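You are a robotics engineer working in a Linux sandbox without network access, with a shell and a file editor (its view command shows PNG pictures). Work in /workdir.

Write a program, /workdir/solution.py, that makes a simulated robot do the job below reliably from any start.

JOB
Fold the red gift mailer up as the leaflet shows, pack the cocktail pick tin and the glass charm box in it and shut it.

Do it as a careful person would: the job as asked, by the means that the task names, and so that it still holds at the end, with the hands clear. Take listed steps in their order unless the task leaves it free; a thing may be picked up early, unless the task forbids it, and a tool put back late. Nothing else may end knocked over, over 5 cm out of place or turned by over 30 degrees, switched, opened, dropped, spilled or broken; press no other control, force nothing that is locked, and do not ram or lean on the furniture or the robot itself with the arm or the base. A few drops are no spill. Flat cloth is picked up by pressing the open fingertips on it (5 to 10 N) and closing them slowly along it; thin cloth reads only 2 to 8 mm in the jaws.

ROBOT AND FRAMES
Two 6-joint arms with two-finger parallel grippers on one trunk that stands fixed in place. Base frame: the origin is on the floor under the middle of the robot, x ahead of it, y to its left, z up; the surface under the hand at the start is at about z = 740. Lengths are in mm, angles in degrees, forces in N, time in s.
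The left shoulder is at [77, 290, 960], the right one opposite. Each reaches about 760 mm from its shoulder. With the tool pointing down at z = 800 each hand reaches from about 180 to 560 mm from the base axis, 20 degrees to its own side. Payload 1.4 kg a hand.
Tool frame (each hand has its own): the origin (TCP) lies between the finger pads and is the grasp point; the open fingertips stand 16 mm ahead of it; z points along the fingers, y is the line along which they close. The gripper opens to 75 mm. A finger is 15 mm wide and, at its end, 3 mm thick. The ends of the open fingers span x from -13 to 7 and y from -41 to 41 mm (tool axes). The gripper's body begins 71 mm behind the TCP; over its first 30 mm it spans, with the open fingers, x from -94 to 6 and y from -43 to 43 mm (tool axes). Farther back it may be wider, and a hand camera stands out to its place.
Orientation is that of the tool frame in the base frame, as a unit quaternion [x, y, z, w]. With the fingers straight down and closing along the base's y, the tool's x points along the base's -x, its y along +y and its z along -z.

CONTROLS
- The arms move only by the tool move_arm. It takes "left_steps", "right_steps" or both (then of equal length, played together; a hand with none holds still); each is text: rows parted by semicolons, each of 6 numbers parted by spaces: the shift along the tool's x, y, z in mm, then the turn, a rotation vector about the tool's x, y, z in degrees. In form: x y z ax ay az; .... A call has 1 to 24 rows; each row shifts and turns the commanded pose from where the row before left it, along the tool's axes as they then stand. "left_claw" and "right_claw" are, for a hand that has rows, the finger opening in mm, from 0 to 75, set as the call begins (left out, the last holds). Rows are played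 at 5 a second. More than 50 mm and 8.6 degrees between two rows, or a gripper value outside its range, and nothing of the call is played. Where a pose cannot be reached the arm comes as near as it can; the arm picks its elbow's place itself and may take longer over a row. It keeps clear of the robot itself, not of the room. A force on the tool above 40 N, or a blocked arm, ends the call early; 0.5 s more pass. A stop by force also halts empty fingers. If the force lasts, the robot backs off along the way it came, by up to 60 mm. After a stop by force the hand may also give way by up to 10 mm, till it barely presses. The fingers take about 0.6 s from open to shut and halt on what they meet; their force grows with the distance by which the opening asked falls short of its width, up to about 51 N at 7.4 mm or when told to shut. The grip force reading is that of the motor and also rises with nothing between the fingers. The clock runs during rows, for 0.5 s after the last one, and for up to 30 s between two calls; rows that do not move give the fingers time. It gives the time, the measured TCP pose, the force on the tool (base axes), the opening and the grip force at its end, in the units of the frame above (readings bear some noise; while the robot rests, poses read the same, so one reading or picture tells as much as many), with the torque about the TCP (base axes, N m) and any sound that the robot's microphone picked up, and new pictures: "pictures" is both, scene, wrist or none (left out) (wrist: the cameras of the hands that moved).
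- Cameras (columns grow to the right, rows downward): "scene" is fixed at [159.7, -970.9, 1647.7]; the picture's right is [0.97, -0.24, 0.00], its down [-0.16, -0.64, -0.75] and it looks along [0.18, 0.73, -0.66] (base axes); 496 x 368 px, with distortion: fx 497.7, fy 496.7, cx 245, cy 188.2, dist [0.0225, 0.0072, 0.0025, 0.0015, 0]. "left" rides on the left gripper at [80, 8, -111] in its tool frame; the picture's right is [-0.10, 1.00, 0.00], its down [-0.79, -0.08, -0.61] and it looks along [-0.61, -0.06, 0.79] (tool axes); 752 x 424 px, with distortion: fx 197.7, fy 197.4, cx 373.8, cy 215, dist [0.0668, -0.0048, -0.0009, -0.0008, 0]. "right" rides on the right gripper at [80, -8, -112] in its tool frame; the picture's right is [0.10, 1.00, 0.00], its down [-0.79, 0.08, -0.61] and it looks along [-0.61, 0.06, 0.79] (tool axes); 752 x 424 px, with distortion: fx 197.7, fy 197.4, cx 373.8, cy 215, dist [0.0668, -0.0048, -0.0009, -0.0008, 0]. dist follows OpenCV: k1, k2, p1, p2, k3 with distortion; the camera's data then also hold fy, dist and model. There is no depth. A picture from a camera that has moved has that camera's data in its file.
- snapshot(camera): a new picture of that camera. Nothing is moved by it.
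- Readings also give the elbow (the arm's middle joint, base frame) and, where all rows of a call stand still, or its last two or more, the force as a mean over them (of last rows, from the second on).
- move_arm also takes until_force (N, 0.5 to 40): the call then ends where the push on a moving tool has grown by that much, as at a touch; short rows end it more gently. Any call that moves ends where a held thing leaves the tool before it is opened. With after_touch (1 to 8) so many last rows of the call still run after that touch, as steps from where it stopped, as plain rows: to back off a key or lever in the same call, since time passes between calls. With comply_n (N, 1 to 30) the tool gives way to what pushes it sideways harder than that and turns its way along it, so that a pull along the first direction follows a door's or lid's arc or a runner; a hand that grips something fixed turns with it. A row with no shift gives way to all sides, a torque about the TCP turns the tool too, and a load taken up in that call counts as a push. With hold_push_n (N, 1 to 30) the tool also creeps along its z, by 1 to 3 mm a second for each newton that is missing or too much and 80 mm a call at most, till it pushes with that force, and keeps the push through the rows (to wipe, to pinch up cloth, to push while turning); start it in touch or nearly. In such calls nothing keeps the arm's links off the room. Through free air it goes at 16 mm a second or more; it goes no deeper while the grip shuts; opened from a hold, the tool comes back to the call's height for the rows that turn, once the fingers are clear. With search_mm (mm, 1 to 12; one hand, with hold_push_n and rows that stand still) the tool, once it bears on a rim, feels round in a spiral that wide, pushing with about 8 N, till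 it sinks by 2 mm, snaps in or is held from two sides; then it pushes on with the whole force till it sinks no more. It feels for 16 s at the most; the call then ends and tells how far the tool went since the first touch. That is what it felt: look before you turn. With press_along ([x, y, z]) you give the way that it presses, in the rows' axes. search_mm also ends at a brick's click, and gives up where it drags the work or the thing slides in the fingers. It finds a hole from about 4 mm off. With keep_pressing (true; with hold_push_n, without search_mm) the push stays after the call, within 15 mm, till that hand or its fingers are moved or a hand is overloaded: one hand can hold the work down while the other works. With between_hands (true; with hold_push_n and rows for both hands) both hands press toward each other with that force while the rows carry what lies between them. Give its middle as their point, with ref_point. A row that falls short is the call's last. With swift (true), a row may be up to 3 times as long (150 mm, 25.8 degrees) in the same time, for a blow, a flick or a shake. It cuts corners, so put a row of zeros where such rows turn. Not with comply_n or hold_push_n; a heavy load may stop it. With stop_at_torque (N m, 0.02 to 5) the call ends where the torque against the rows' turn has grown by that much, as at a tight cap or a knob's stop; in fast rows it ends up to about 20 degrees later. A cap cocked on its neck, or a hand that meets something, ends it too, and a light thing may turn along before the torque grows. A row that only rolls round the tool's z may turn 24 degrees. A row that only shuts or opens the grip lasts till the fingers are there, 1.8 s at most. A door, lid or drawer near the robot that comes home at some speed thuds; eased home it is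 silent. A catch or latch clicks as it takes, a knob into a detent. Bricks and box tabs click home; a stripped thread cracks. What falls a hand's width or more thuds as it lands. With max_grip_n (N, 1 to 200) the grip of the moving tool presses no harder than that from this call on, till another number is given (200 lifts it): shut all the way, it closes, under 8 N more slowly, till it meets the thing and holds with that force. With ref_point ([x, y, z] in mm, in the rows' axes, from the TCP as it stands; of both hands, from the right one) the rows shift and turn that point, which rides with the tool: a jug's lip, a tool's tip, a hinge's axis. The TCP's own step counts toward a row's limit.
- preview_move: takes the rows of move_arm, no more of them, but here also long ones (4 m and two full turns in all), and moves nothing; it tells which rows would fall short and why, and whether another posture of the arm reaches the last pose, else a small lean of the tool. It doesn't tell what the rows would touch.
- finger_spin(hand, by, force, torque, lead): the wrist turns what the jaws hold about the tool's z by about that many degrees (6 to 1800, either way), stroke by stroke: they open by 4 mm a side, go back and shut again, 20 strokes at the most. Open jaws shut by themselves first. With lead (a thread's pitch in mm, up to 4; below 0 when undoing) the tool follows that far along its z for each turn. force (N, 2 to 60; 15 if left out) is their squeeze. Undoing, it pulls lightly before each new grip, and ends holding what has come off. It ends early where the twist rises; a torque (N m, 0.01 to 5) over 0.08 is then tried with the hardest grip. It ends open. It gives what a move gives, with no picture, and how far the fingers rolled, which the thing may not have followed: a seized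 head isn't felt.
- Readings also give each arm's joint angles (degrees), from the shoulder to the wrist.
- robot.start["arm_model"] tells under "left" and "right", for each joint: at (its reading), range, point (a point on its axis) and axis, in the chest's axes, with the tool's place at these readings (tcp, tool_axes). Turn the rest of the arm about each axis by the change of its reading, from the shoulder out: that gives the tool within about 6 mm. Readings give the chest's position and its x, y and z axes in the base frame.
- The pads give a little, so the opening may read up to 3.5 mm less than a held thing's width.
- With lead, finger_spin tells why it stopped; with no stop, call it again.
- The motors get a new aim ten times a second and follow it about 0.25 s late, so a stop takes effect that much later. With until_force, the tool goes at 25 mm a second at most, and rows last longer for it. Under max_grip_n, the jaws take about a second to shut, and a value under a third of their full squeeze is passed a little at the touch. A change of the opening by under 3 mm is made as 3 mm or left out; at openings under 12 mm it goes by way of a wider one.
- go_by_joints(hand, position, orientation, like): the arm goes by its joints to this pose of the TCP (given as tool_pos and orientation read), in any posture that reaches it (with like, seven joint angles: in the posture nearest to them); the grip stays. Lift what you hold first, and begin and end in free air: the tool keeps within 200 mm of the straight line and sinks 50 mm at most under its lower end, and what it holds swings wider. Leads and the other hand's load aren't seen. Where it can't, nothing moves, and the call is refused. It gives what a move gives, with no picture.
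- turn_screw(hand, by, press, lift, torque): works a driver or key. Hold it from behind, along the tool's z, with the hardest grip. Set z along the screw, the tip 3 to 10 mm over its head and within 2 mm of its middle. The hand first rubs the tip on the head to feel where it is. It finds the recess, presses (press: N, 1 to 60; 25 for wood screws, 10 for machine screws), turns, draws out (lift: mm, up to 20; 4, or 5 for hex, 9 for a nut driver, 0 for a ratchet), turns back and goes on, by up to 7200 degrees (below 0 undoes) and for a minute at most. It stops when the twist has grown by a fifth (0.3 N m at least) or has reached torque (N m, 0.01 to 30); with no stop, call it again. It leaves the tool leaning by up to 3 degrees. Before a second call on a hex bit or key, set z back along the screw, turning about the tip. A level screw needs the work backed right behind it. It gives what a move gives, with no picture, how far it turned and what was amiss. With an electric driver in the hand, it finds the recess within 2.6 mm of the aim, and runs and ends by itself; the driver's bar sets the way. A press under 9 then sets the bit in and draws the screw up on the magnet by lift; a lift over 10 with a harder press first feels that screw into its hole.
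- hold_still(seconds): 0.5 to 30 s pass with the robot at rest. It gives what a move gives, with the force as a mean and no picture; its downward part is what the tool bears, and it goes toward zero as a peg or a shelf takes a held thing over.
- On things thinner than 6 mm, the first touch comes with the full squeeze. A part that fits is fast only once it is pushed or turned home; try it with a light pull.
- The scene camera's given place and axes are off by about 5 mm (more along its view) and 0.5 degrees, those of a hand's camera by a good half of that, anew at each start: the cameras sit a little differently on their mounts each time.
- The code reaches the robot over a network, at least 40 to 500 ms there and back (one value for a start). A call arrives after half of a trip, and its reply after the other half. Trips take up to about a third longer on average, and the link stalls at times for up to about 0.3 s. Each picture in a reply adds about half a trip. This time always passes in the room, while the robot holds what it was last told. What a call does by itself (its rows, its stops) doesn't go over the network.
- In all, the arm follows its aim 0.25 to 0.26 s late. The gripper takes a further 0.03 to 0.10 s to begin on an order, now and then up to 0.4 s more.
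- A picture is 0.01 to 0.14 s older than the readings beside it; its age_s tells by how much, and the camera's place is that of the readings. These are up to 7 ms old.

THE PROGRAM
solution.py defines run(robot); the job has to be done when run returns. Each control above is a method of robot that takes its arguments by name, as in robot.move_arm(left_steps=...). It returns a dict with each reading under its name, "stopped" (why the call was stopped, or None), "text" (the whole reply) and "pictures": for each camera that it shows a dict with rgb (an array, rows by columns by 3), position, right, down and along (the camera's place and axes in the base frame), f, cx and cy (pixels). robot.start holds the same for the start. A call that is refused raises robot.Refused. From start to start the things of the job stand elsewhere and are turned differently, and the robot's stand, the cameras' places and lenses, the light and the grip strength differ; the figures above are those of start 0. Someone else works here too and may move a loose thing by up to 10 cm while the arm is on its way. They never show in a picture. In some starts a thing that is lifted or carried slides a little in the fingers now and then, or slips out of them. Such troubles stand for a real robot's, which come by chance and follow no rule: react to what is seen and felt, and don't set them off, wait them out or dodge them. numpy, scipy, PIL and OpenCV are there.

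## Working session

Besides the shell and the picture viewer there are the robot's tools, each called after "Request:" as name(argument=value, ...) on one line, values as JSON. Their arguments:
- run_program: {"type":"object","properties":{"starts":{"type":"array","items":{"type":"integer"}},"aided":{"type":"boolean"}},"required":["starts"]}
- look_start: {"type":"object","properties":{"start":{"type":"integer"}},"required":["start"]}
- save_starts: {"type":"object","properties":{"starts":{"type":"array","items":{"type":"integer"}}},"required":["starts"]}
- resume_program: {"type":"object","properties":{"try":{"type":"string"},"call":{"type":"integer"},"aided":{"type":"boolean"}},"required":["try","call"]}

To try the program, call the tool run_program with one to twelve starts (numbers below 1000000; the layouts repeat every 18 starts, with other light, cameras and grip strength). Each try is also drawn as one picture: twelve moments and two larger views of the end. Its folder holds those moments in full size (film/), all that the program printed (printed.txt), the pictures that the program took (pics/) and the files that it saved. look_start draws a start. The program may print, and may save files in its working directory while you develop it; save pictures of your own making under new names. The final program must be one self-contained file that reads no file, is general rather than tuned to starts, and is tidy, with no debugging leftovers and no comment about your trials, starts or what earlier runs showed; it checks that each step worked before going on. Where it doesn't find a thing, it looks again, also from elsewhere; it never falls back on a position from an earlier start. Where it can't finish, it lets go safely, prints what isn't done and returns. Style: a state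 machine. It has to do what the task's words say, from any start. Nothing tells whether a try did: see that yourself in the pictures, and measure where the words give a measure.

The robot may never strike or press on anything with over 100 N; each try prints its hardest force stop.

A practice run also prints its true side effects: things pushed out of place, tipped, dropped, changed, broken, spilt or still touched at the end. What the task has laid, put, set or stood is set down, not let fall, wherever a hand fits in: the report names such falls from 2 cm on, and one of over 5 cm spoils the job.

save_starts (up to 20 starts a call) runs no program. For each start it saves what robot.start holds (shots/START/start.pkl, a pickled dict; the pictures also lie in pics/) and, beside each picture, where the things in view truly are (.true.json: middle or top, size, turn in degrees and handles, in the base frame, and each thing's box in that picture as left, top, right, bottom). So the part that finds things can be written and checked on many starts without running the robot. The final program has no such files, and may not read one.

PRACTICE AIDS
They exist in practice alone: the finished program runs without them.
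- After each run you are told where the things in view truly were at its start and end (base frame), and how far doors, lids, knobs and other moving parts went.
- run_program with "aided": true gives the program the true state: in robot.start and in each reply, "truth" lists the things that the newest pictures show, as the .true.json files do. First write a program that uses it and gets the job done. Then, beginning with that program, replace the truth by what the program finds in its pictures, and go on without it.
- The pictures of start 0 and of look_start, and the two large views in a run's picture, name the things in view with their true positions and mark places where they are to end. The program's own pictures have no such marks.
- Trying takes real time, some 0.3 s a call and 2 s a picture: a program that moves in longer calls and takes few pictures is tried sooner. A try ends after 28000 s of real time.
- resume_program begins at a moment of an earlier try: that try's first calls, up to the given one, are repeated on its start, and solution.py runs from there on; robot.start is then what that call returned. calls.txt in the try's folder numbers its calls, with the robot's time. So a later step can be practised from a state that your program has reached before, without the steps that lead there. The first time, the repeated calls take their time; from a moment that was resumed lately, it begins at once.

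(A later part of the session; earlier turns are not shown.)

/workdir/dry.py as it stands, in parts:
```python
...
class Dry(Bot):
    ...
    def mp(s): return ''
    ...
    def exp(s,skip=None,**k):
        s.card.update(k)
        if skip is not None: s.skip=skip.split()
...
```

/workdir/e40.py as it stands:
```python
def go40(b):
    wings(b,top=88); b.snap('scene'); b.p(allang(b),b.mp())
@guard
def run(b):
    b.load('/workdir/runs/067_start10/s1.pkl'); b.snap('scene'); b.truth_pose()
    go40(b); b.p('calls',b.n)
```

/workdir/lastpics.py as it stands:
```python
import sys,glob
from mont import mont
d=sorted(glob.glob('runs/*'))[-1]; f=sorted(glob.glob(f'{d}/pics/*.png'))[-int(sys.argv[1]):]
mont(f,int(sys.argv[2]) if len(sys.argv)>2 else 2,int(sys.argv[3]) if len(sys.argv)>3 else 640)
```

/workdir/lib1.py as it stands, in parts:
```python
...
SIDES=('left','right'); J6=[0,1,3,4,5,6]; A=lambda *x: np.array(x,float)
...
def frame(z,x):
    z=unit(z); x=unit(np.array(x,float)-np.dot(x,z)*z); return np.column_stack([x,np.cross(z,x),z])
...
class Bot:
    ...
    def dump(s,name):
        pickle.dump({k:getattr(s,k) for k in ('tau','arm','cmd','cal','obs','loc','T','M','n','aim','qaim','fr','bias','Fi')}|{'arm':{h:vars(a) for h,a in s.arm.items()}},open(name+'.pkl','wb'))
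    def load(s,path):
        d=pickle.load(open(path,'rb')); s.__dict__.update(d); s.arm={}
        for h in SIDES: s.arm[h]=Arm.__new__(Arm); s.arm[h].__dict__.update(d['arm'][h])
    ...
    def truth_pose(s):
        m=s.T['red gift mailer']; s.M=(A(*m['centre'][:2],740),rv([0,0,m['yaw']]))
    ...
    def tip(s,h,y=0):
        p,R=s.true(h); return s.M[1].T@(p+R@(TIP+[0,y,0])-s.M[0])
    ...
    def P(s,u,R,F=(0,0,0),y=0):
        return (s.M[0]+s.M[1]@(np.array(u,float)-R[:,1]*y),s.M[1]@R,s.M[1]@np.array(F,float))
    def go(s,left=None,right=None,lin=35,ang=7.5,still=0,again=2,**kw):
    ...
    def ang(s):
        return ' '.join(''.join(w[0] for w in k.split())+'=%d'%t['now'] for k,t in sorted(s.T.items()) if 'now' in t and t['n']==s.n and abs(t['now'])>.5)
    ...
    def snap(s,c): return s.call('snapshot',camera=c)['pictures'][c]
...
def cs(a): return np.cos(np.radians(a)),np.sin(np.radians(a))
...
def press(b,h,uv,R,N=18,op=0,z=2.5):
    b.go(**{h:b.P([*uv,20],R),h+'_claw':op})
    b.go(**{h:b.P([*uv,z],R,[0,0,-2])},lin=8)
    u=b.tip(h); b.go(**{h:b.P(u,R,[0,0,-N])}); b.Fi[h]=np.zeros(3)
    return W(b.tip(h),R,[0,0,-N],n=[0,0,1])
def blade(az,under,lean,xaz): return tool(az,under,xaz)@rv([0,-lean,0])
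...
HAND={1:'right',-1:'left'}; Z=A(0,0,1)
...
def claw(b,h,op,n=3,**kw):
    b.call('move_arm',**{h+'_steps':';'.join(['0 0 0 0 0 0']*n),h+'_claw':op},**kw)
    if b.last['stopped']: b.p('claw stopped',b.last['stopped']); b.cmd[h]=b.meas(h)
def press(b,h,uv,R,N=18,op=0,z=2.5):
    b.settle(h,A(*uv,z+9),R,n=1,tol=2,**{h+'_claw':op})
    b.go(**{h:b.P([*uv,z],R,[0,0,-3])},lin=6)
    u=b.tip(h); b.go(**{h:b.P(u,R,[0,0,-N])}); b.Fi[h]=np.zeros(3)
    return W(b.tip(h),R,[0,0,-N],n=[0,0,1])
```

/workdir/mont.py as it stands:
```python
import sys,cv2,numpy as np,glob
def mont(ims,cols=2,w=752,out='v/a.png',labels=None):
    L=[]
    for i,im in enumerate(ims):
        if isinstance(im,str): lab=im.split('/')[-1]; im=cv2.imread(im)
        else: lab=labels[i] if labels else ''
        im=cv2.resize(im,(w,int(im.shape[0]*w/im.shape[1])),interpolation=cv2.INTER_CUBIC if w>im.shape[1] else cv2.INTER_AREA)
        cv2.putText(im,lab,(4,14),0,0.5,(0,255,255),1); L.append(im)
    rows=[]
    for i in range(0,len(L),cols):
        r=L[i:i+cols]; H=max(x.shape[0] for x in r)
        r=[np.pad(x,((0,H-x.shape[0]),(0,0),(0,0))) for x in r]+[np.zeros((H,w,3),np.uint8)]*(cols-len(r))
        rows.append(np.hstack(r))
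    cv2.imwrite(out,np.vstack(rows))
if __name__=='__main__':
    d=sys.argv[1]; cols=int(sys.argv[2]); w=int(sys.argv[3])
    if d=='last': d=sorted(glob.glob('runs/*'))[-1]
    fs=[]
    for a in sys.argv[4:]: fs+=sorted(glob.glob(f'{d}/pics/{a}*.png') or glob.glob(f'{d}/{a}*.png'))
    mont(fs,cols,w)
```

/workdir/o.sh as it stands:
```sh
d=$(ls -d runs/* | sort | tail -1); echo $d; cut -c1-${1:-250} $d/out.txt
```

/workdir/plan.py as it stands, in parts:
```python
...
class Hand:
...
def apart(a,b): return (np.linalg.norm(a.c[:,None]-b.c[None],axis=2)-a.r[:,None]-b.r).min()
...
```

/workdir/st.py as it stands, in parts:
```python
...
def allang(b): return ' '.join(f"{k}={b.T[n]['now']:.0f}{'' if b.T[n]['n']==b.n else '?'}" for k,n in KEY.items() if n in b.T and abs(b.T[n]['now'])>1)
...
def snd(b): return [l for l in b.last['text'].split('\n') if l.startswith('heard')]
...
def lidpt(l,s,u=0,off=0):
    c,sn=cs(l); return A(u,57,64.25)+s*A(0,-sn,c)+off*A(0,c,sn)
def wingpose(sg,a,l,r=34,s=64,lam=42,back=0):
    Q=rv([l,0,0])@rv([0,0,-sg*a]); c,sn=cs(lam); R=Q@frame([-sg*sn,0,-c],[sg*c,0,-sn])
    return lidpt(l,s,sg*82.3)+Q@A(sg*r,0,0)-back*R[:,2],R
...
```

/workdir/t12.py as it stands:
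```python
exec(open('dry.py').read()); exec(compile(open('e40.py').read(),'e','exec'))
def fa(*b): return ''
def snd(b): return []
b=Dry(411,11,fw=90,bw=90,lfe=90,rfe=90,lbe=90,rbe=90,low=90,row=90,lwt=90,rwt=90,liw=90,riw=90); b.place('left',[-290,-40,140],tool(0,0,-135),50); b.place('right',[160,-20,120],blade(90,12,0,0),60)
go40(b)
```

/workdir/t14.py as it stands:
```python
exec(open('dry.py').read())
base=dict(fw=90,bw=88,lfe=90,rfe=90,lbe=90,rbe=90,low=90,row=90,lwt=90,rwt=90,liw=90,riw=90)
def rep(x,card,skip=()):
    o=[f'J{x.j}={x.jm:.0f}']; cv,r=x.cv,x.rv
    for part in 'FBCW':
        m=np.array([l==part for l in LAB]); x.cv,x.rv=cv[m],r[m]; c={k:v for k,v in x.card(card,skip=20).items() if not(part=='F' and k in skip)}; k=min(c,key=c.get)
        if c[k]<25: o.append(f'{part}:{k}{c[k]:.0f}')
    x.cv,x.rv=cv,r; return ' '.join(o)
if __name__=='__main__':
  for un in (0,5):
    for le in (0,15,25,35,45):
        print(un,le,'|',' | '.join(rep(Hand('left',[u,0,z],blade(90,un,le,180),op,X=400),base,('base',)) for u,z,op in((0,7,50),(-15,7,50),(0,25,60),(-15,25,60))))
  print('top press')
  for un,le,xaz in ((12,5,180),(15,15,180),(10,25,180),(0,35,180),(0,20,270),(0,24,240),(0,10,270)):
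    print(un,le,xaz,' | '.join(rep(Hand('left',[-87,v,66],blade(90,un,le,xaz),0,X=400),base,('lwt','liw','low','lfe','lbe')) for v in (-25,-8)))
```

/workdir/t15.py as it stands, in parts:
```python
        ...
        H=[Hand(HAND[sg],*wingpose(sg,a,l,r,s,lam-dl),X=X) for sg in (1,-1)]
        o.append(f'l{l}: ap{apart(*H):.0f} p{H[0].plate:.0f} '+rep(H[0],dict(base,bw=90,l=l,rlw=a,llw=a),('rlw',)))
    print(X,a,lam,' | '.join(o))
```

```bash
cd /workdir && sh o.sh
```

```text
runs/068_start10
399 on [ 2.  -0.3  4.5] [-4.4  2.5  3.6] lbe=89 liw=85 llw=-1 low=89 lwt=93 l=1 rbe=89 riw=92 rlw=0 row=89 rwt=87 tf=0 M(0 0 1 y0 t0)
400 shut 2.3 2.3 [ 1.5 -1.4  0.7] [-4.6  2.2  0.5] lbe=89 liw=85 llw=0 low=89 lwt=93 l=0 rbe=89 riw=92 rlw=1 row=89 rwt=87 tf=0 M(2 2 2 y2 t0)
401 wing 30 [ 0.8 -2.1  0.9] [-3.2  4.3  1.7] lbe=89 liw=85 llw=27 low=89 lwt=93 rbe=89 riw=92 rlw=30 row=89 rwt=87 tf=0 M(2 2 2 y2 t0)
402 wing 60 [ 0.2 -2.1  1.2] [-0.1  4.7  2.4] lbe=89 lfe=89 liw=85 llw=58 low=89 lwt=93 rbe=89 riw=92 rlw=59 row=89 rwt=87 M(2 2 1 y1 t0)
403 wing 88 [ 0.4 -2.6  1.5] [2.2 3.6 2. ] lbe=89 liw=85 llw=87 low=89 lwt=93 l=0 rbe=89 riw=92 rlw=88 row=89 rwt=87 tf=0 M(1 1 2 y0 t0)
404 lid 12 [ 0.1 -1.9  3.2] [1.3 4.3 5.1] lbe=89 lfe=89 liw=85 llw=87 low=89 lwt=93 l=11 rbe=89 riw=92 rlw=88 row=89 rwt=87 M(1 1 2 y0 t0)
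405 lid 24 [ 0.5 -2.3  3.2] [0.5 4.3 6.1] lbe=89 lfe=89 liw=85 llw=88 low=89 lwt=93 l=23 rbe=89 riw=92 rlw=88 row=89 rwt=87 M(1 2 2 y0 t0)
406 lid 36 [ 0.9 -2.2  5. ] [-0.3  4.2  8. ] lbe=89 lfe=89 liw=85 llw=88 low=89 lwt=93 l=34 rbe=89 riw=92 rlw=89 row=89 rwt=87 M(1 3 2 y0 t0)
calls 406
408 let [-0.2 -3.1  3.7] [-0.3  4.2  7.9] lbe=89 lfe=89 liw=85 llw=86 low=89 lwt=93 l=34 rbe=89 riw=92 rlw=89 row=89 rwt=87 M(1 3 1 y1 t0)
410 behind [2.5 0.8 3.4] [-0.4  4.   7.7] fw=90 lbe=89 liw=85 llw=86 lwt=93 l=34 rbe=89 riw=92 rlw=89 row=89 rwt=87 tf=0 M(1 3 1 y1 t0)
412 let [3.1 1.5 3.3] [1.8 4.5 7.8] fw=90 lbe=89 liw=85 llw=86 lwt=93 l=32 rbe=89 riw=92 rlw=86 row=89 rwt=87 tf=0 M(0 4 1 y0 t0)
413 away [3.4 2.3 3.6] [-1.1  7.   1.5] bw=91 fw=90 lbe=89 lfe=89 liw=85 llw=85 low=89 lwt=93 l=31 rlw=85 rwt=87 tf=0 M(0 3 1 y1 t0)
414 push 50 [-0.7  6.1 -0.5] [-0.8  6.8  1.1] bw=91 fw=90 lbe=89 lfe=89 liw=85 llw=78 low=89 lwt=93 l=21 rlw=79 rwt=87 tf=0 M(1 -20 1 y10 t0)
415 push 65 [-1.5  4.9  0.9] [-0.8  6.9  1.2] bw=91 fw=90 lbe=89 lfe=89 liw=85 llw=49 low=89 lwt=93 l=21 rlw=79 rwt=87 M(3 -32 1 y15 t0)
416 push 78 [-2.4  2.5  2. ] [-0.8  7.   1.3] bw=91 fw=90 lbe=89 lfe=89 liw=85 llw=48 low=89 lwt=93 l=22 rlw=79 rwt=87 tf=3 M(4 -42 2 y19 t0)
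417 push 88 [-1.7  0.1  4.9] [-0.8  7.   1.3] bw=91 fw=90 lbe=89 lfe=89 liw=85 llw=47 low=89 lwt=93 l=22 rbe=89 rlw=79 tf=3 M(5 -51 2 y22 t0)
418 rest [1.8 3.  5. ] [-0.8  7.2  1.4] bw=91 lbe=89 lfe=89 liw=85 llw=47 low=89 lwt=93 l=16 rbe=89 rlw=51 rwt=87 tf=1 M(5 -52 1 y23 t0)
fw=91? bw=91 l=17 tf=2 lfe=90 lbe=90 low=90 lwt=93 liw=86 llw=48 rfe=90? rbe=90 row=90? rwt=87 riw=92? rlw=52 M(5 -52 1 y23 t0)
calls 419
```

```bash
cd /workdir && python3 lastpics.py 1 1 900; cat > t16.py <<'E'
__name__='x'; exec(open('t14.py').read())
for X in (400,420,440):
 for a in (88,91):
  for lam,r,s in ((42,34,64),(38,36,66),(36,38,70)):
    o=[]
    for l,dl in ((0,0),(36,4),(45,6),(50,8)):
        H=[Hand(HAND[sg],*wingpose(sg,a,l,r,s,lam-dl),X=X) for sg in (1,-1)]
        o.append(f'l{l}: ap{apart(*H):.0f} p{H[0].plate:.0f} '+rep(H[0],dict(base,bw=90,l=l,rlw=a,llw=a),('rlw',)))
    print(X,a,lam,' | '.join(o))
E
python3 t16.py
```

```text
400 88 42 l0: ap34 p99 J3=56 F:tf16 | l36: ap59 p39 J3=23 F:tf8 | l45: ap73 p-6 J4=1 F:tf5 | l50: ap73 p-28 J4=-11 F:tf1 B:tf22
400 88 38 l0: ap31 p105 J3=61 F:tf11 | l36: ap49 p57 J3=25 F:tf4 | l45: ap63 p13 J4=13 F:tf0 B:tf22 | l50: ap70 p-8 J4=2 F:tf-3 B:tf20
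400 88 36 l0: ap30 p109 J3=63 F:tf11 | l36: ap44 p54 J3=26 F:tf4 | l45: ap56 p24 J4=20 F:tf1 B:tf24 | l50: ap63 p3 J4=9 F:tf-0 B:tf22
400 91 42 l0: ap18 p98 J3=58 F:tf14 | l36: ap44 p41 J3=25 F:tf7 | l45: ap63 p-5 J4=3 F:tf4 B:tf24 | l50: ap66 p-27 J4=-9 F:tf0 B:tf22
400 91 38 l0: ap17 p104 J3=62 F:tf10 | l36: ap35 p59 J3=26 F:tf3 B:tf24 | l45: ap50 p15 J4=15 F:tf-1 B:tf22 | l50: ap59 p-7 J4=4 F:tf-3 B:tf19
400 91 36 l0: ap17 p109 J3=64 F:tf10 | l36: ap31 p54 J3=27 F:tf4 | l45: ap44 p26 J4=22 F:tf1 B:tf24 | l50: ap52 p4 J4=11 F:tf-0 B:tf22
420 88 42 l0: ap37 p118 J3=60 F:tf16 | l36: ap63 p44 J4=25 F:tf8 | l45: ap73 p-0 J4=2 F:tf5 | l50: ap73 p-19 J4=-9 F:tf1 B:tf22
420 88 38 l0: ap35 p123 J3=65 F:tf11 | l36: ap54 p62 J3=28 F:tf4 | l45: ap67 p18 J4=13 F:tf0 B:tf22 | l50: ap72 p-3 J4=3 F:tf-3 B:tf20
420 88 36 l0: ap34 p127 J4=67 F:tf11 | l36: ap49 p72 J3=29 F:tf4 | l45: ap61 p28 J4=20 F:tf1 B:tf24 | l50: ap68 p6 J4=9 F:tf-0 B:tf22
420 91 42 l0: ap22 p117 J3=62 F:tf14 | l36: ap49 p46 J4=27 F:tf7 | l45: ap66 p1 J4=4 F:tf4 B:tf24 | l50: ap66 p-19 J4=-7 F:tf0 B:tf22
420 91 38 l0: ap21 p123 J3=66 F:tf10 | l36: ap41 p64 J3=29 F:tf3 B:tf24 | l45: ap55 p19 J4=15 F:tf-1 B:tf22 | l50: ap63 p-2 J4=5 F:tf-3 B:tf19
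420 91 36 l0: ap21 p127 J4=65 F:tf10 | l36: ap36 p74 J3=30 F:tf4 | l45: ap49 p29 J4=22 F:tf1 B:tf24 | l50: ap57 p8 J4=11 F:tf-0 B:tf22
440 88 42 l0: ap41 p137 J3=64 F:tf16 | l36: ap67 p52 J4=25 F:tf8 | l45: ap72 p10 J4=3 F:tf5 | l50: ap73 p-5 J4=-7 F:tf1 B:tf22
440 88 38 l0: ap39 p142 J3=69 F:tf11 | l36: ap58 p70 J3=31 F:tf4 | l45: ap71 p26 J4=14 F:tf0 B:tf22 | l50: ap72 p8 J4=4 F:tf-3 B:tf20
440 88 36 l0: ap38 p145 J4=66 F:tf11 | l36: ap53 p79 J3=32 F:tf4 | l45: ap65 p35 J4=20 F:tf1 B:tf24 | l50: ap71 p15 J4=10 F:tf-0 B:tf22
440 91 42 l0: ap26 p137 J5=65 F:tf14 | l36: ap53 p53 J4=27 F:tf7 | l45: ap66 p11 J4=5 F:tf4 B:tf24 | l50: ap66 p-5 J4=-5 F:tf0 B:tf22
440 91 38 l0: ap25 p142 J5=67 F:tf10 | l36: ap45 p71 J3=32 F:tf3 B:tf24 | l45: ap59 p28 J4=16 F:tf-1 B:tf22 | l50: ap66 p9 J4=6 F:tf-3 B:tf19
440 91 36 l0: ap24 p145 J4=65 F:tf10 | l36: ap41 p80 J3=33 F:tf4 | l45: ap54 p36 J4=22 F:tf1 B:tf24 | l50: ap61 p16 J4=11 F:tf-0 B:tf22
```

View /workdir/runs/068_start10/film.png

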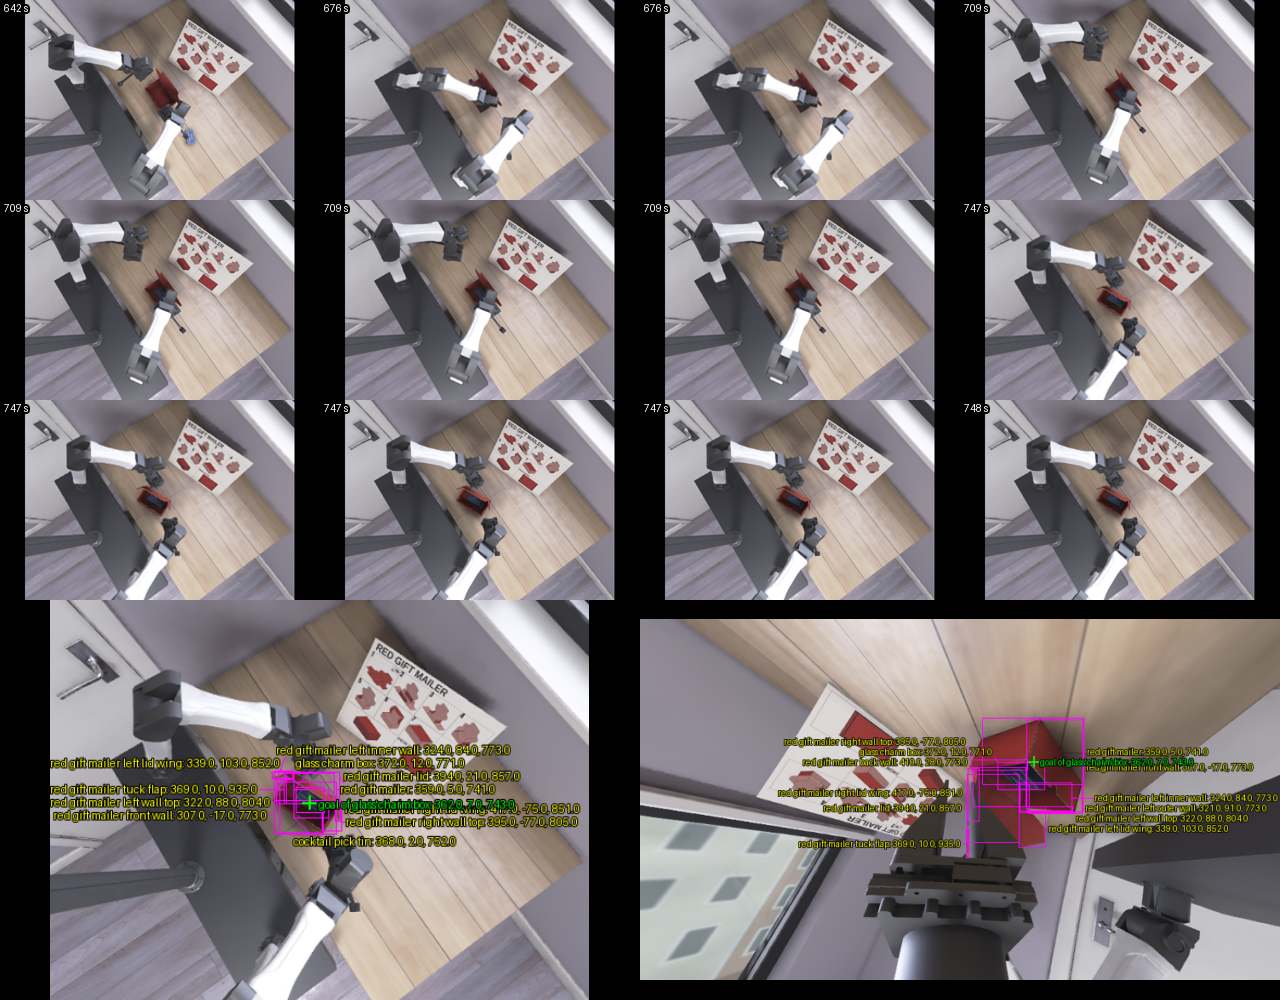

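```bash
cd /workdir && cat >> st.py <<'E'
def flappt(l,tf,r,u=0,off=0):
    c,s=cs(l+tf); return lidpt(l,109.5,u)+r*A(0,-s,c)+off*A(0,c,s), A(0,c,s)
def wings(b,top=89,L=44):
    def both(f): return {HAND[s]:f(s) for s in (1,-1)}
    def pr(t): b.p(b.n,t,*[b.M[1].T@(b.M[0]+b.M[1]@b.tip(h)-b.aim[h][0]) for h in SIDES],b.ang(),b.mp())
    wp=lambda s,a,l,back=0:wingpose(s,a,l,38,70,36-l/8,back)
    b.exp(skip='llw rlw')
    b.go(**both(lambda s:[b.P([s*230,-20,170],wp(s,0,0)[1]),b.P(*wp(s,0,0,50))]),left_claw=36,right_claw=36)
    b.go(**both(lambda s:b.P(*wp(s,0,0))),lin=10); pr('on')
    b.go(**both(lambda s:b.P(*wp(s,0,0))),left_claw=0,right_claw=0,still=6,max_grip_n=25); pr('shut %s %s'%(b.last['left_opening'],b.last['right_opening']))
    b.exp(llw=top,rlw=top); b.go(**both(lambda s:[b.P(*wp(s,x,0),-3*Z) for x in np.linspace(10,top,9)]),lin=8); pr('wing')
    for l in (12,24,34,L):
        b.exp(l=l); b.go(**both(lambda s:[b.P(*wp(s,top,x),-5*Z) for x in (l-5,l)]),lin=8); pr('lid %d'%l)
    pose=lambda s,back,du=0:b.P(wp(s,top,L,back)[0]+[s*du,0,du/3],wp(s,top,L)[1])
    b.go(right=pose(1,0)); claw(b,'right',20,max_grip_n=200); pr('let')
    R=blade(90,15,20,0); p=flappt(L,0,36,10,2)[0]; b.exp(skip='llw rlw l tf')
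    b.go(right=[pose(1,35),pose(1,35,70),b.P([150,-60,190],blade(90,30,25,-20)),b.P(p+[50,0,40],R)],lin=25)
    b.go(right=[b.P(p+[0,0,25],R),b.P(p+[0,0,2],R)],right_claw=0,lin=12); pr('on top')
    b.go(left=pose(-1,0)); claw(b,'left',20,max_grip_n=200); pr('let')
    b.go(left=[pose(-1,35),pose(-1,35,70),b.P([-190,-30,160],blade(90,25,30,200))],lin=25); pr('away')
    for l in (52,62,72,82,89):
        b.exp(l=l); b.go(right=b.P([10,p[1],66+(57-p[1])/np.tan(np.radians(l))],R,-2.5*Z),lin=8); pr('push %d'%l)
    b.dump('s0'); b.p('calls',b.n)
def flap(b):
    h='right'; RH=blade(90,-8,30,180); b.exp(skip='l tf')
    def pr(t): b.p(b.n,t,b.tip(h),b.M[1].T@(b.M[0]+b.M[1]@b.tip(h)-b.aim[h][0]),b.tip('left'),b.ang(),b.mp(),snd(b))
    b.go(left=[b.P([-130,40,130],RH),b.P([-35,42,100],RH)],left_claw=0); H=press(b,'left',(-20,42),RH,N=10,z=66); pr('hold')
    R=lambda ph:blade(90,np.interp(ph,[90,160],[15,25]),25,0)
    b.go(right=[b.P(b.tip(h)+[5,0,14],R(90)),b.P(flappt(88,0,36,20,14)[0],R(90))],lin=15); pr('over')
    for l,tf in ((88,5),(87,25),(85,50),(82,70),(75,84),(66,94),(58,100),(56,112),(62,110),(67,106)):
        p,n=flappt(l,tf,36,20,3); b.exp(l=l,tf=tf)
        b.go(right=b.P(p,R(l+tf),-3.5*n),left=b.P(lidpt(l,15,-20,2),RH,H.F),lin=6); pr('flap %d %d'%(l,tf))
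E
cat > e41.py <<'E'
def go41(b):
    wings(b); flap(b); b.snap('right'); b.snap('scene'); b.p(allang(b),b.mp())
@guard
def run(b):
    b.load('/workdir/runs/067_start10/s1.pkl'); b.snap('scene'); b.truth_pose()
    go41(b); b.p('calls',b.n)
E
sed -i 's/e40/e41/; s/go40/go41/' t12.py; python3 t12.py
```

```text
5 wings:200<go41:2 lF:tf=-3@1/3 rF:tf=-3@1/3
6 wings:200<go41:2 lF:tf=-4@2/3 rF:tf=-4@2/3
7 wings:200<go41:2 lF:tf=-3@0/2 rF:tf=-3@0/2
8 wings:200<go41:2 lF:tf=-2@1/2 rF:tf=-2@1/2
9 wings:202<go41:2 rF:tf=2@0/2
10 wings:204<go41:2 rJ3=8@6/19
13 wings:207<go41:2 lJ3=4@6/15
```

```bash
cd /workdir && python3 - <<'E'
s=open('st.py').read()
s=s.replace("b.go(right=[pose(1,35),pose(1,35,70),b.P([150,-60,190],blade(90,30,25,-20)),b.P(p+[50,0,40],R)],lin=25)","b.go(right=[pose(1,28),pose(1,28,30),b.P([150,-20,110],blade(90,55,10,-20)),b.P([140,-30,190],blade(90,20,20,0)),b.P(p+[50,0,40],R)],lin=25)")
s=s.replace("b.go(left=[pose(-1,35),pose(-1,35,70),b.P([-190,-30,160],blade(90,25,30,200))],lin=25)","b.go(left=[pose(-1,28),pose(-1,28,30),b.P([-150,-20,110],blade(90,55,10,200)),b.P([-170,10,130],blade(90,15,25,180))],lin=25)")
open('st.py','w').write(s)
E
python3 t12.py
```

```text
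5 wings:200<go41:2 lF:tf=-3@1/3 rF:tf=-3@1/3
6 wings:200<go41:2 lF:tf=-4@2/3 rF:tf=-4@2/3
7 wings:200<go41:2 lF:tf=-3@0/2 rF:tf=-3@0/2
8 wings:200<go41:2 lF:tf=-2@1/2 rF:tf=-2@1/2
9 wings:202<go41:2 rF:tf=2@0/2
13 wings:207<go41:2 lJ3=12@5/20
```

```bash
cd /workdir && cat lib1.py st.py e41.py > solution.py
```

```text
(no output)
```

Request:
resume_program(try="runs/067_start10", call=394, aided=true)

```text
start 10: the program ran to its end; ended at 767 s after 38 calls; force stops 0; side effects: gift box lid is still touched; picture: runs/069_start10/film.png
truly, at the start (base frame, mm): red gift mailer middle [364.0, 6.0, 741.0], turned -83.0 degrees; cocktail pick tin middle [413.0, 258.0, 749.0], turned -40.0 degrees; red gift mailer inside top [368.0, 6.0, 743.0], turned -83.0 degrees; glass charm box middle [423.0, -311.0, 750.0], turned -116.0 degrees; red gift mailer left wall top middle [344.0, 165.0, 741.0], turned to 0.0 degrees (shut 90.0, open 0.0); red gift mailer left inner wall middle [340.0, 199.0, 741.0], turned to 0.0 degrees (shut 90.0, open 0.0); red gift mailer right front ear middle [293.0, -119.0, 741.0], turned to -0.0 degrees (shut 90.0, open 0.0); red gift mailer left outer wall middle [349.0, 130.0, 741.0], turned to -0.0 degrees (shut 90.0, open 0.0); red gift mailer right outer wall middle [380.0, -118.0, 741.0], turned to -0.0 degrees (shut 90.0, open 0.0); red gift mailer right wall top middle [384.0, -153.0, 741.0], turned to 0.0 degrees (shut 90.0, open 0.0); red gift mailer right inner wall middle [389.0, -187.0, 741.0], turned to 0.0 degrees (shut 90.0, open 0.0); red gift mailer left back ear middle [436.0, 131.0, 741.0], turned to 0.0 degrees (shut 90.0, open 0.0); red gift mailer left front ear middle [264.0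, 109.0, 741.0], turned to -0.0 degrees (shut 90.0, open 0.0); red gift mailer front wall middle [277.0, -5.0, 741.0], turned to 0.0 degrees (shut 90.0, open 0.0); red gift mailer right back ear middle [465.0, -97.0, 741.0], turned to 0.0 degrees (shut 90.0, open 0.0); red gift mailer left lid wing middle [525.0, 132.0, 741.0], turned to 0.0 degrees (shut 90.0, open 0.0)
truly, at the end (base frame, mm): red gift mailer middle [435.0, 12.0, 741.0], turned -85.0 degrees; red gift mailer lid middle [435.0, 12.0, 805.0], turned to 87.7 degrees (shut 90.0, open 0.0); red gift mailer tuck flap middle [354.0, 5.0, 800.0], turned to 14.5 degrees (shut 90.0, open 0.0); red gift mailer front wall middle [379.0, 7.0, 773.0], turned to 91.0 degrees (shut 90.0, open 0.0); red gift mailer back wall middle [491.0, 17.0, 773.0], turned to 91.2 degrees (shut 90.0, open 0.0); red gift mailer left wall top middle [427.0, 102.0, 804.0], turned to 93.4 degrees (shut 90.0, open 0.0); red gift mailer left lid wing middle [427.0, 94.0, 782.0], turned to 88.9 degrees (shut 90.0, open 0.0); red gift mailer left outer wall middle [427.0, 105.0, 773.0], turned to 89.6 degrees (shut 90.0, open 0.0); red gift mailer right wall top middle [443.0, -78.0, 805.0], turned to 87.2 degrees (shut 90.0, open 0.0); red gift mailer right front ear middle [412.0, -81.0, 771.0], turned to 89.5 degrees (shut 90.0, open 0.0); red gift mailer right lid wing middle [441.0, -70.0, 782.0], turned to 88.9 degrees (shut 90.0, open 0.0); red gift mailer right inner wall middle [442.0, -74.0, 774.0], turned to 92.2 degrees (shut 90.0, open 0.0); red gift mailer right outer wall middle [443.0, -81.0, 773.0], turned to 89.6 degrees (shut 90.0, open 0.0); mailer leaflet middle [761.0, 29.0, 873.0], turned -73.0 degrees
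truly, parts that move: red gift mailer left wall top turns from 90 (shut) to 0 (open) degrees: 0 at the start, 0 to 93.4 on the way, 93.4 at the end; red gift mailer left inner wall turns from 90 (shut) to 0 (open) degrees: 0 at the start, 0 to 85.9 on the way, 85.9 at the end; red gift mailer right front ear turns from 90 (shut) to 0 (open) degrees: -0 at the start, -0 to 89.5 on the way, 89.5 at the end; red gift mailer left outer wall turns from 90 (shut) to 0 (open) degrees: -0 at the start, -0 to 89.6 on the way, 89.6 at the end; red gift mailer right outer wall turns from 90 (shut) to 0 (open) degrees: -0 at the start, -0 to 89.6 on the way, 89.6 at the end; red gift mailer right wall top turns from 90 (shut) to 0 (open) degrees: 0 at the start, 0 to 87.2 on the way, 87.2 at the end; red gift mailer right inner wall turns from 90 (shut) to 0 (open) degrees: 0 at the start, 0 to 92.2 on the way, 92.2 at the end; red gift mailer left back ear turns from 90 (shut) to 0 (open) degrees: 0 at the start, 0 to 89.5 on the way, 89.5 at the end
```

```bash
cd /workdir && sh o.sh 400 | sed -E 's/ ?(lbe|lfe|liw|low|lwt|rbe|rfe|riw|row|rwt)=[0-9]+\??//g'
```

```text
runs/069_start10
399 on [2.4 0.2 4.2] [-5.5  2.3  3.2] llw=-1 l=1 rlw=0 tf=0 M(0 0 1 y0 t0)
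400 shut 2.3 2.3 [ 1.9 -1.1  2.5] [-5.4  0.8  0.1] l=0 rlw=1 tf=0 M(2 2 2 y1 t0)
401 wing [ 0.8 -1.5  3.2] [2.  3.4 1.3] llw=89 l=0 rlw=88 tf=0 M(1 1 1 y0 t0)
402 lid 12 [ 0.5 -1.8  4.7] [0.8 3.6 4.7] llw=89 l=11 rlw=88 tf=0 M(1 1 1 y0 t0)
403 lid 24 [ 0.5 -2.5  4.9] [0.1 3.3 6. ] llw=89 l=22 rlw=88 tf=0 M(1 1 2 y0 t0)
404 lid 34 [ 0.4 -1.6  3.6] [-1.   3.7  5.7] llw=89 l=35 rlw=89 tf=-1 M(1 1 3 y0 t2)
405 lid 44 [ 1.2 -3.4  2.6] [-1.3  1.6  5.4] fw=90 llw=89 l=46 rlw=89 M(1 1 3 y0 t1)
407 let [ 1.3 -3.7  2.2] [0.8 1.4 4.6] fw=90 llw=88 l=45 rlw=87 M(1 4 1 y1 t0)
409 on top [ 1.1 -4.3  1.1] [-3.7  1.9  4.1] bw=90 fw=90 llw=88 l=45 rlw=87 tf=-1 M(1 4 1 y1 t0)
411 let [-0.4 -5.2 -0.2] [-3.7  1.7  4. ] bw=90 fw=90 llw=87 l=42 rlw=87 tf=1 M(1 5 1 y1 t0)
412 away [0.4 0.5 5.4] [-3.7  1.7  3.7] fw=90 llw=87 l=42 rlw=87 tf=3 M(1 5 2 y1 t0)
413 push 52 [0.5 0.7 5.5] [-3.3 -3.3  0. ] fw=90 llw=88 l=56 rlw=88 tf=4 M(-1 20 2 y3 t0)
414 push 62 [0.4 0.9 5.6] [-2.9 -3.4 -0.5] fw=90 llw=88 l=67 rlw=88 tf=3 M(-1 20 1 y3 t0)
415 push 72 [0.4 1.  5.7] [-2.8 -4.7 -1.7] fw=90 llw=88 l=76 rlw=88 tf=3 M(-1 20 1 y3 t0)
416 push 82 [0.4 1.1 5.7] [-1.7 -5.  -2.9] fw=90 llw=88 l=86 rlw=88 tf=3 M(-1 20 1 y3 t0)
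417 push 89 [0.4 1.4 6. ] [-2.8 -6.1  4.2] fw=90 llw=88 l=88 rlw=89 tf=4 M(-1 20 1 y3 t0)
calls 417
421 hold [  7.4 -48.3  71.9] [-2.6 -5.7  4.2] [-21.6  42.3  69.3] bw=91 fw=90 llw=88 l=88 rlw=89 tf=4 M(-1 20 1 y3 t0) []
422 over [ 15.3 -85.4  84.6] [-4.7  2.5  1.3] [-21.5  42.2  69.4] bw=91 fw=90 llw=88 l=88 rlw=89 tf=1 M(-1 20 1 y3 t0) []
423 flap 88 5 [ 19.3 -90.9  68.2] [-0.7 -2.4 -1. ] [-21.   41.7  69. ] bw=91 fw=90 llw=88 l=87 rlw=89 tf=7 M(-1 20 1 y3 t0) []
424 flap 87 25 [ 20.2 -89.5  59.6] [ 0.2 -2.7  0.3] [-21.   41.8  69.1] bw=91 fw=91 llw=88 l=87 rlw=88 tf=16 M(-1 20 1 y3 t0) []
425 flap 85 50 [ 21.7 -84.6  48.4] [ 1.7 -5.  -2. ] [-21.   41.8  69.2] bw=91 fw=91 llw=88 l=87 rlw=88 tf=29 M(-1 20 1 y3 t0) []
426 flap 82 70 [ 22.3 -81.2  44.3] [  2.3 -10.2  -4.8] [-21.2  42.3  69.4] bw=91 fw=91 llw=88 l=87 rlw=88 tf=35 M(-1 20 1 y3 t0) []
427 flap 75 84 [ 19.7 -61.6  61. ] [-0.3  2.9  0.9] [-21.5  44.3  69.6] bw=91 fw=91 llw=88 l=87 rlw=88 tf=25 M(-1 24 1 y4 t0) []
428 flap 66 94 [ 13.8 -42.1  85.5] [-6.2 16.1  9.5] [-21.8  44.7  69.5] bw=91 fw=91 llw=88 l=87 rlw=88 tf=14 M(-1 24 1 y4 t0) []
429 flap 58 100 [ 16.7 -34.1  98.8] [-3.3 18.   8.8] [-22.9  45.3  69.4] bw=91 fw=91 llw=88 l=87 rlw=88 tf=14 M(-1 24 1 y4 t0) []
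430 flap 56 112 [ 16.5 -26.2 103.2] [-3.5 18.  12.3] [-23.1  45.4  69.4] bw=91 fw=91 llw=88 l=87 rlw=88 tf=14 M(-1 24 1 y4 t0) []
431 flap 62 110 [ 15.4 -29.   93.3] [-4.6 18.7 12.9] [-22.7  45.1  69.3] bw=91 fw=91 llw=88 l=87 rlw=88 tf=14 M(-1 24 1 y4 t0) []
432 flap 67 106 [ 14.9 -31.   85.6] [-5.1 20.1 13.9] [-22.1  44.7  69.4] bw=91 fw=91 llw=88 l=87 rlw=88 tf=14 M(-1 24 1 y4 t0) []
fw=91 bw=91 l=88 tf=14 llw=89 rlw=89 M(-1 24 1 y4 t0)
calls 434
```

```bash
cd /workdir && python3 - <<'E'
s=open('st.py').read()
s=s.replace("b.go(right=b.P([10,p[1],66+(57-p[1])/np.tan(np.radians(l))],R,-2.5*Z),lin=8)","b.go(right=b.P(flappt(l,3,36,10,3)[0],R,-1.5*Z),lin=8)")
s=s.replace("for l in (52,62,72,82,89):","for l in (52,62,72,80,87):")
s=s.replace("    b.go(right=[b.P(b.tip(h)+[5,0,14],R(90)),b.P(flappt(88,0,36,20,14)[0],R(90))],lin=15); pr('over')\n","    b.truth_pose()\n")
s=s.replace("((88,5),(87,25),(85,50)","((87,25),(85,50)").replace("p,n=flappt(l,tf,36,20,3)","p,n=flappt(l,tf,36,12,3)")
open('st.py','w').write(s)
E
python3 t12.py; cat lib1.py st.py e41.py > solution.py; cat > oo.sh <<'E'
sh o.sh 400 | sed -E 's/ ?(lbe|lfe|liw|low|lwt|rbe|rfe|riw|row|rwt)=[0-9]+\??//g'
E
```

```text
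5 wings:200<go41:2 lF:tf=-3@1/3 rF:tf=-3@1/3
6 wings:200<go41:2 lF:tf=-4@2/3 rF:tf=-4@2/3
7 wings:200<go41:2 lF:tf=-3@0/2 rF:tf=-3@0/2
8 wings:200<go41:2 lF:tf=-2@1/2 rF:tf=-2@1/2
9 wings:202<go41:2 rF:tf=2@0/2
13 wings:207<go41:2 lJ3=12@5/20
```

Request:
resume_program(try="runs/067_start10", call=394, aided=true)

```text
start 10: the program ran to its end; ended at 765 s after 36 calls; force stops 0; side effects: gift box lid is still touched; picture: runs/070_start10/film.png
truly, at the start (base frame, mm): red gift mailer middle [364.0, 6.0, 741.0], turned -83.0 degrees; cocktail pick tin middle [413.0, 258.0, 749.0], turned -40.0 degrees; red gift mailer inside top [368.0, 6.0, 743.0], turned -83.0 degrees; glass charm box middle [423.0, -311.0, 750.0], turned -116.0 degrees; red gift mailer left wall top middle [344.0, 165.0, 741.0], turned to 0.0 degrees (shut 90.0, open 0.0); red gift mailer left inner wall middle [340.0, 199.0, 741.0], turned to 0.0 degrees (shut 90.0, open 0.0); red gift mailer right front ear middle [293.0, -119.0, 741.0], turned to -0.0 degrees (shut 90.0, open 0.0); red gift mailer left outer wall middle [349.0, 130.0, 741.0], turned to -0.0 degrees (shut 90.0, open 0.0); red gift mailer right outer wall middle [380.0, -118.0, 741.0], turned to -0.0 degrees (shut 90.0, open 0.0); red gift mailer right wall top middle [384.0, -153.0, 741.0], turned to 0.0 degrees (shut 90.0, open 0.0); red gift mailer right inner wall middle [389.0, -187.0, 741.0], turned to 0.0 degrees (shut 90.0, open 0.0); red gift mailer left back ear middle [436.0, 131.0, 741.0], turned to 0.0 degrees (shut 90.0, open 0.0); red gift mailer left front ear middle [264.0, 109.0, 741.0], turned to -0.0 degrees (shut 90.0, open 0.0); red gift mailer front wall middle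 [277.0, -5.0, 741.0], turned to 0.0 degrees (shut 90.0, open 0.0); red gift mailer right back ear middle [465.0, -97.0, 741.0], turned to 0.0 degrees (shut 90.0, open 0.0); red gift mailer left lid wing middle [525.0, 132.0, 741.0], turned to 0.0 degrees (shut 90.0, open 0.0)
truly, at the end (base frame, mm): red gift mailer middle [425.0, 9.0, 741.0], turned -84.0 degrees; red gift mailer tuck flap middle [344.0, 1.0, 799.0], turned to 17.2 degrees (shut 90.0, open 0.0); red gift mailer lid middle [425.0, 9.0, 806.0], turned to 87.7 degrees (shut 90.0, open 0.0); red gift mailer back wall middle [480.0, 15.0, 773.0], turned to 91.1 degrees (shut 90.0, open 0.0); red gift mailer front wall middle [369.0, 4.0, 773.0], turned to 90.9 degrees (shut 90.0, open 0.0); red gift mailer left wall top middle [415.0, 99.0, 804.0], turned to 93.4 degrees (shut 90.0, open 0.0); red gift mailer left lid wing middle [416.0, 91.0, 782.0], turned to 88.9 degrees (shut 90.0, open 0.0); red gift mailer left outer wall middle [415.0, 102.0, 773.0], turned to 89.6 degrees (shut 90.0, open 0.0); red gift mailer right wall top middle [434.0, -80.0, 805.0], turned to 87.2 degrees (shut 90.0, open 0.0); red gift mailer right lid wing middle [433.0, -73.0, 782.0], turned to 88.9 degrees (shut 90.0, open 0.0); red gift mailer right front ear middle [403.0, -83.0, 771.0], turned to 89.5 degrees (shut 90.0, open 0.0); red gift mailer right inner wall middle [434.0, -77.0, 774.0], turned to 92.2 degrees (shut 90.0, open 0.0); red gift mailer right outer wall middle [434.0, -84.0, 773.0], turned to 89.6 degrees (shut 90.0, open 0.0); mailer leaflet middle [761.0, 29.0, 873.0], turned -73.0 degrees
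truly, parts that move: red gift mailer left wall top turns from 90 (shut) to 0 (open) degrees: 0 at the start, 0 to 93.4 on the way, 93.4 at the end; red gift mailer left inner wall turns from 90 (shut) to 0 (open) degrees: 0 at the start, 0 to 85.9 on the way, 85.9 at the end; red gift mailer right front ear turns from 90 (shut) to 0 (open) degrees: -0 at the start, -0 to 89.5 on the way, 89.5 at the end; red gift mailer left outer wall turns from 90 (shut) to 0 (open) degrees: -0 at the start, -0 to 89.6 on the way, 89.6 at the end; red gift mailer right outer wall turns from 90 (shut) to 0 (open) degrees: -0 at the start, -0 to 89.6 on the way, 89.6 at the end; red gift mailer right wall top turns from 90 (shut) to 0 (open) degrees: 0 at the start, 0 to 87.2 on the way, 87.2 at the end; red gift mailer right inner wall turns from 90 (shut) to 0 (open) degrees: 0 at the start, 0 to 92.2 on the way, 92.2 at the end; red gift mailer left back ear turns from 90 (shut) to 0 (open) degrees: 0 at the start, 0 to 89.5 on the way, 89.5 at the end
```

```bash
cd /workdir && sh oo.sh | tail -21
```

```text
409 on top [ 1.2 -4.   0.7] [-3.8  2.   4. ] bw=90 fw=90 llw=87 l=44 rlw=87 tf=-1 M(1 2 1 y1 t0)
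411 let [ 1.1 -5.7 -0.9] [-3.7  1.8  3.9] bw=90 fw=90 llw=87 l=41 rlw=87 tf=1 M(1 2 1 y1 t0)
412 away [0.3 1.4 5. ] [-3.7  1.7  3.6] fw=90 llw=87 l=41 rlw=87 tf=3 M(1 2 1 y1 t0)
413 push 52 [0.2 1.8 4.6] [-4.2  0.8  5.5] fw=90 llw=88 l=50 rlw=88 tf=4 M(1 2 1 y1 t0)
414 push 62 [0.2 1.9 4.6] [-4.9  5.3  5.1] fw=90 llw=88 l=59 rlw=88 tf=4 M(1 2 2 y1 t0)
415 push 72 [0.1 2.1 4.8] [-5.   4.9  5. ] fw=90 llw=88 l=69 rlw=88 tf=4 M(1 2 1 y1 t0)
416 push 80 [0.1 2.2 4.9] [-4.5  5.1  3.6] fw=90 llw=88 l=78 rlw=88 tf=4 M(1 2 1 y1 t0)
417 push 87 [0.1 2.3 4.9] [-5.4  4.6  2.7] fw=90 llw=88 l=86 rlw=88 tf=4 M(1 2 1 y1 t0)
calls 417
421 hold [  4.8 -84.5  75.4] [-5.2  3.9  2.4] [-21.2  41.9  69.1] bw=91 fw=90 llw=88 l=87 rlw=88 tf=2 M(1 2 1 y1 t0) []
422 flap 87 25 [  5.4 -84.8  67.5] [-6.6  2.1  8.3] [-21.7  41.4  68.6] bw=91 fw=90 llw=88 l=87 rlw=88 tf=14 M(0 0 1 y0 t0) []
423 flap 85 50 [  6.  -82.7  59.8] [-6.  -3.1  9.3] [-21.6  41.4  68.7] bw=91 fw=91 llw=88 l=87 rlw=88 tf=30 M(0 0 1 y0 t0) []
424 flap 82 70 [  7.2 -80.   56.2] [-4.8 -9.   7.1] [-21.7  41.6  68.9] bw=91 fw=91 llw=88 l=86 rlw=88 tf=40 M(0 0 1 y0 t0) []
425 flap 75 84 [ 11.3 -70.3  60.6] [-0.7 -5.9  0.5] [-23.4  48.5  69.7] bw=91 fw=91 llw=88 l=87 rlw=88 tf=33 M(1 10 1 y3 t0) []
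426 flap 66 94 [  9.5 -45.1  83.9] [-2.5 13.1  7.9] [-23.3  49.3  69.3] bw=91 fw=91 llw=88 l=87 rlw=88 tf=17 M(1 12 1 y4 t0) []
427 flap 58 100 [  9.2 -34.2  99.8] [-2.8 17.9  9.8] [-24.   49.7  69.3] bw=91 fw=91 llw=88 l=87 rlw=88 tf=17 M(1 12 1 y4 t0) []
428 flap 56 112 [  7.6 -24.4 104.3] [-4.4 19.8 13.4] [-24.   49.7  69.3] bw=91 fw=90 llw=88 l=87 rlw=88 tf=17 M(1 12 1 y4 t0) []
429 flap 62 110 [  5.8 -28.7  94.6] [-6.2 19.  14.1] [-23.5  49.4  69.3] bw=91 fw=90 llw=88 l=87 rlw=88 tf=17 M(1 12 1 y4 t0) []
430 flap 67 106 [  7.2 -31.1  86.3] [-4.8 20.1 14.7] [-22.9  48.6  69.1] bw=91 fw=90 llw=88 l=87 rlw=88 tf=17 M(1 12 1 y4 t0) []
fw=91 bw=91 l=88 tf=17 llw=89 rlw=89 M(1 12 1 y4 t0)
calls 432
```

```bash
cd /workdir && cat > t17.py <<'E'
__name__='x'; exec(open('t14.py').read())
def flappose(sg,l,tf,lam,flip,r=20,u=56):
    c,s=cs(l+tf); d=A(0,-s,c); U=A(sg,0,0); cl,sl=cs(lam); z=-cl*d-sl*U
    return flappt(l,tf,r,sg*u)[0],frame(z,flip*(sl*d-cl*U))
for yaw in (-90,-105,-120):
 for flip in (1,-1):
  for lam in (70,80,90,100):
    o=[]
    for l,tf in ((42,0),(42,50),(48,90),(55,112),(67,102)):
        x=Hand('right',*flappose(1,l,tf,lam,flip),X=410,yaw=yaw)
        o.append(f'p{x.plate:.0f} t{x.table:.0f} '+rep(x,dict(base,bw=90,l=l,tf=tf,rlw=88,llw=88),('tf',)))
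    print(yaw,flip,lam,' | '.join(o))
E
python3 t17.py
```

```text
-90 1 70 p116 t92 J6=11 F:l6 | p68 t92 J4=-16 F:l6 | p86 t-6 J4=-54 F:rlw3 | p116 t-46 J4=-71 F:rlw-3 | p106 t-66 J4=-75 F:rlw-0
-90 1 80 p119 t78 J6=4 F:l1 | p87 t94 J4=-9 F:l1 | p103 t8 J4=-38 F:l0 | p108 t-27 J4=-55 F:rlw-2 | p97 t-48 J4=-59 F:l-1
-90 1 90 p127 t64 J6=-20 F:l-2 | p111 t96 J4=-1 F:rlw-3 | p120 t25 J4=-3 F:l-3 | p100 t-5 J4=-7 F:l-2 | p88 t-25 J4=-13 F:l-3
-90 1 100 p170 t36 J5=-11 F:l-2 | p138 t102 J5=-1 F:l-2 | p161 t44 J5=7 F:l-1 | p154 t20 J5=12 F:rlw-1 | p130 t-0 J5=12 F:rlw-0
-90 -1 70 p112 t113 J3=24 F:l21 | p-9 t90 J4=-35 F:l21 | p94 t-53 J5=-38 F:rlw5 | p149 t-79 J5=-31 F:rfe-3 B:base14 | p146 t-99 J5=-31 F:riw-3 B:base22
-90 -1 80 p98 t92 J5=21 F:l18 | p17 t91 J4=-28 F:l18 | p102 t-35 J5=-25 F:rlw4 | p149 t-60 J5=-21 F:row-3 | p146 t-81 J5=-21 F:row-3
-90 -1 90 p82 t73 J4=-4 F:l13 | p114 t38 J4=-15 F:l13 | p112 t-16 J5=-14 F:rlw3 | p80 t7 J6=-75 F:rlw-4 | p71 t-13 J6=-73 F:row-3
-90 -1 100 p128 t52 J4=-72 F:l9 | p132 t47 J4=-44 F:l9 | p125 t40 J6=-42 F:rlw1 | p115 t24 J6=-25 F:rlw-2 | p102 t5 J6=-25 F:rwt-3
-105 1 70 p53 t92 J6=-5 F:l6 | p12 t93 J4=-29 F:l6 | p20 t-6 J4=-56 F:rlw3 | p35 t-46 J4=-65 F:rlw-3 | p29 t-66 J4=-69 F:rlw-0
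-105 1 80 p51 t78 J6=-10 F:l1 | p42 t95 J4=-21 F:l1 | p38 t8 J4=-39 F:l0 | p35 t-27 J4=-48 F:rlw-2 | p25 t-48 J4=-52 F:l-1
-105 1 90 p66 t64 J6=-20 F:l-2 | p64 t96 J4=-13 F:rlw-3 | p60 t25 J4=-14 F:l-3 | p42 t-5 J4=-19 F:l-2 | p29 t-25 J4=-26 F:l-3
-105 1 100 p92 t30 J4=-38 F:l-2 | p85 t99 J4=-5 F:l-2 | p101 t44 J4=21 F:l-1 | p76 t20 J4=17 F:rlw-1 | p54 t-0 J4=8 F:rlw-0
-105 -1 70 p81 t113 J3=15 F:l21 | p-44 t90 J4=-42 F:l21 | p56 t-57 J5=-64 F:rlw5 W:row15 | p108 t-91 J5=-50 F:rfe-3 B:base14 | p110 t-112 J5=-50 F:riw-3 B:base22 W:row24
-105 -1 80 p56 t92 J4=9 F:l18 | p-30 t92 J4=-39 F:l18 | p-10 t4 J6=-111 F:rlw4 | p31 t-35 J6=-87 F:row-3 | p37 t-56 J6=-85 F:row-3
-105 -1 90 p35 t73 J4=-13 F:l13 | p-7 t93 J4=-33 F:l13 | p3 t26 J6=-104 F:rlw3 | p22 t7 J6=-75 F:rlw-4 | p14 t-13 J6=-73 F:row-3
-105 -1 100 p33 t56 J4=-39 F:l9 | p20 t96 J4=-24 F:l9 | p25 t40 J6=-90 F:rlw1 | p31 t24 J6=-59 F:rlw-2 | p21 t5 J6=-57 F:rwt-3
-120 1 70 p17 t92 J6=-14 F:l6 | p-32 t93 J4=-38 F:l6 | p-28 t-6 J4=-61 F:rlw3 | p-18 t-46 J4=-67 F:rlw-3 | p-22 t-66 J4=-70 F:rlw-0
-120 1 80 p1 t78 J4=-18 F:l1 | p-9 t95 J4=-32 F:l1 | p-14 t8 J4=-46 F:l0 | p-17 t-27 J4=-53 F:rlw-2 | p-25 t-48 J4=-57 F:l-1
-120 1 90 p11 t64 J4=-30 F:l-2 | p18 t96 J4=-25 F:rlw-3 | p9 t25 J4=-25 F:l-3 | p-7 t-5 J4=-30 F:l-2 | p-19 t-25 J4=-37 F:l-3
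-120 1 100 p35 t41 J4=-41 F:l-2 | p45 t98 J4=-17 F:l-2 | p47 t44 J4=1 F:l-1 | p31 t20 J4=-0 F:rlw-1 | p10 t-0 J4=-9 F:rlw-0
-120 -1 70 p72 t113 J3=13 F:l21 | p-44 t90 J4=-36 F:l21 | p-23 t-23 J6=-105 F:rlw5 | p25 t-69 J6=-82 F:rfe-3 B:base14 | p30 t-90 J6=-80 F:riw-3 B:base22
-120 -1 80 p42 t92 J4=3 F:l18 | p-43 t92 J4=-40 F:l18 | p-45 t7 J6=-106 F:rlw4 | p-7 t-29 J6=-79 F:row-3 | p8 t-50 J6=-77 F:row-3
-120 -1 90 p11 t73 J4=-20 F:l13 | p-41 t93 J4=-39 F:l13 | p-38 t26 J6=-104 F:rlw3 | p-24 t7 J6=-75 F:rlw-4 | p-28 t-13 J6=-73 F:row-3
-120 -1 100 p-12 t56 J4=-40 F:l9 | p-25 t95 J4=-35 F:l9 | p-25 t40 J6=-99 F:rlw1 | p-20 t24 J6=-69 F:rlw-2 | p-28 t5 J6=-67 F:rwt-3
```

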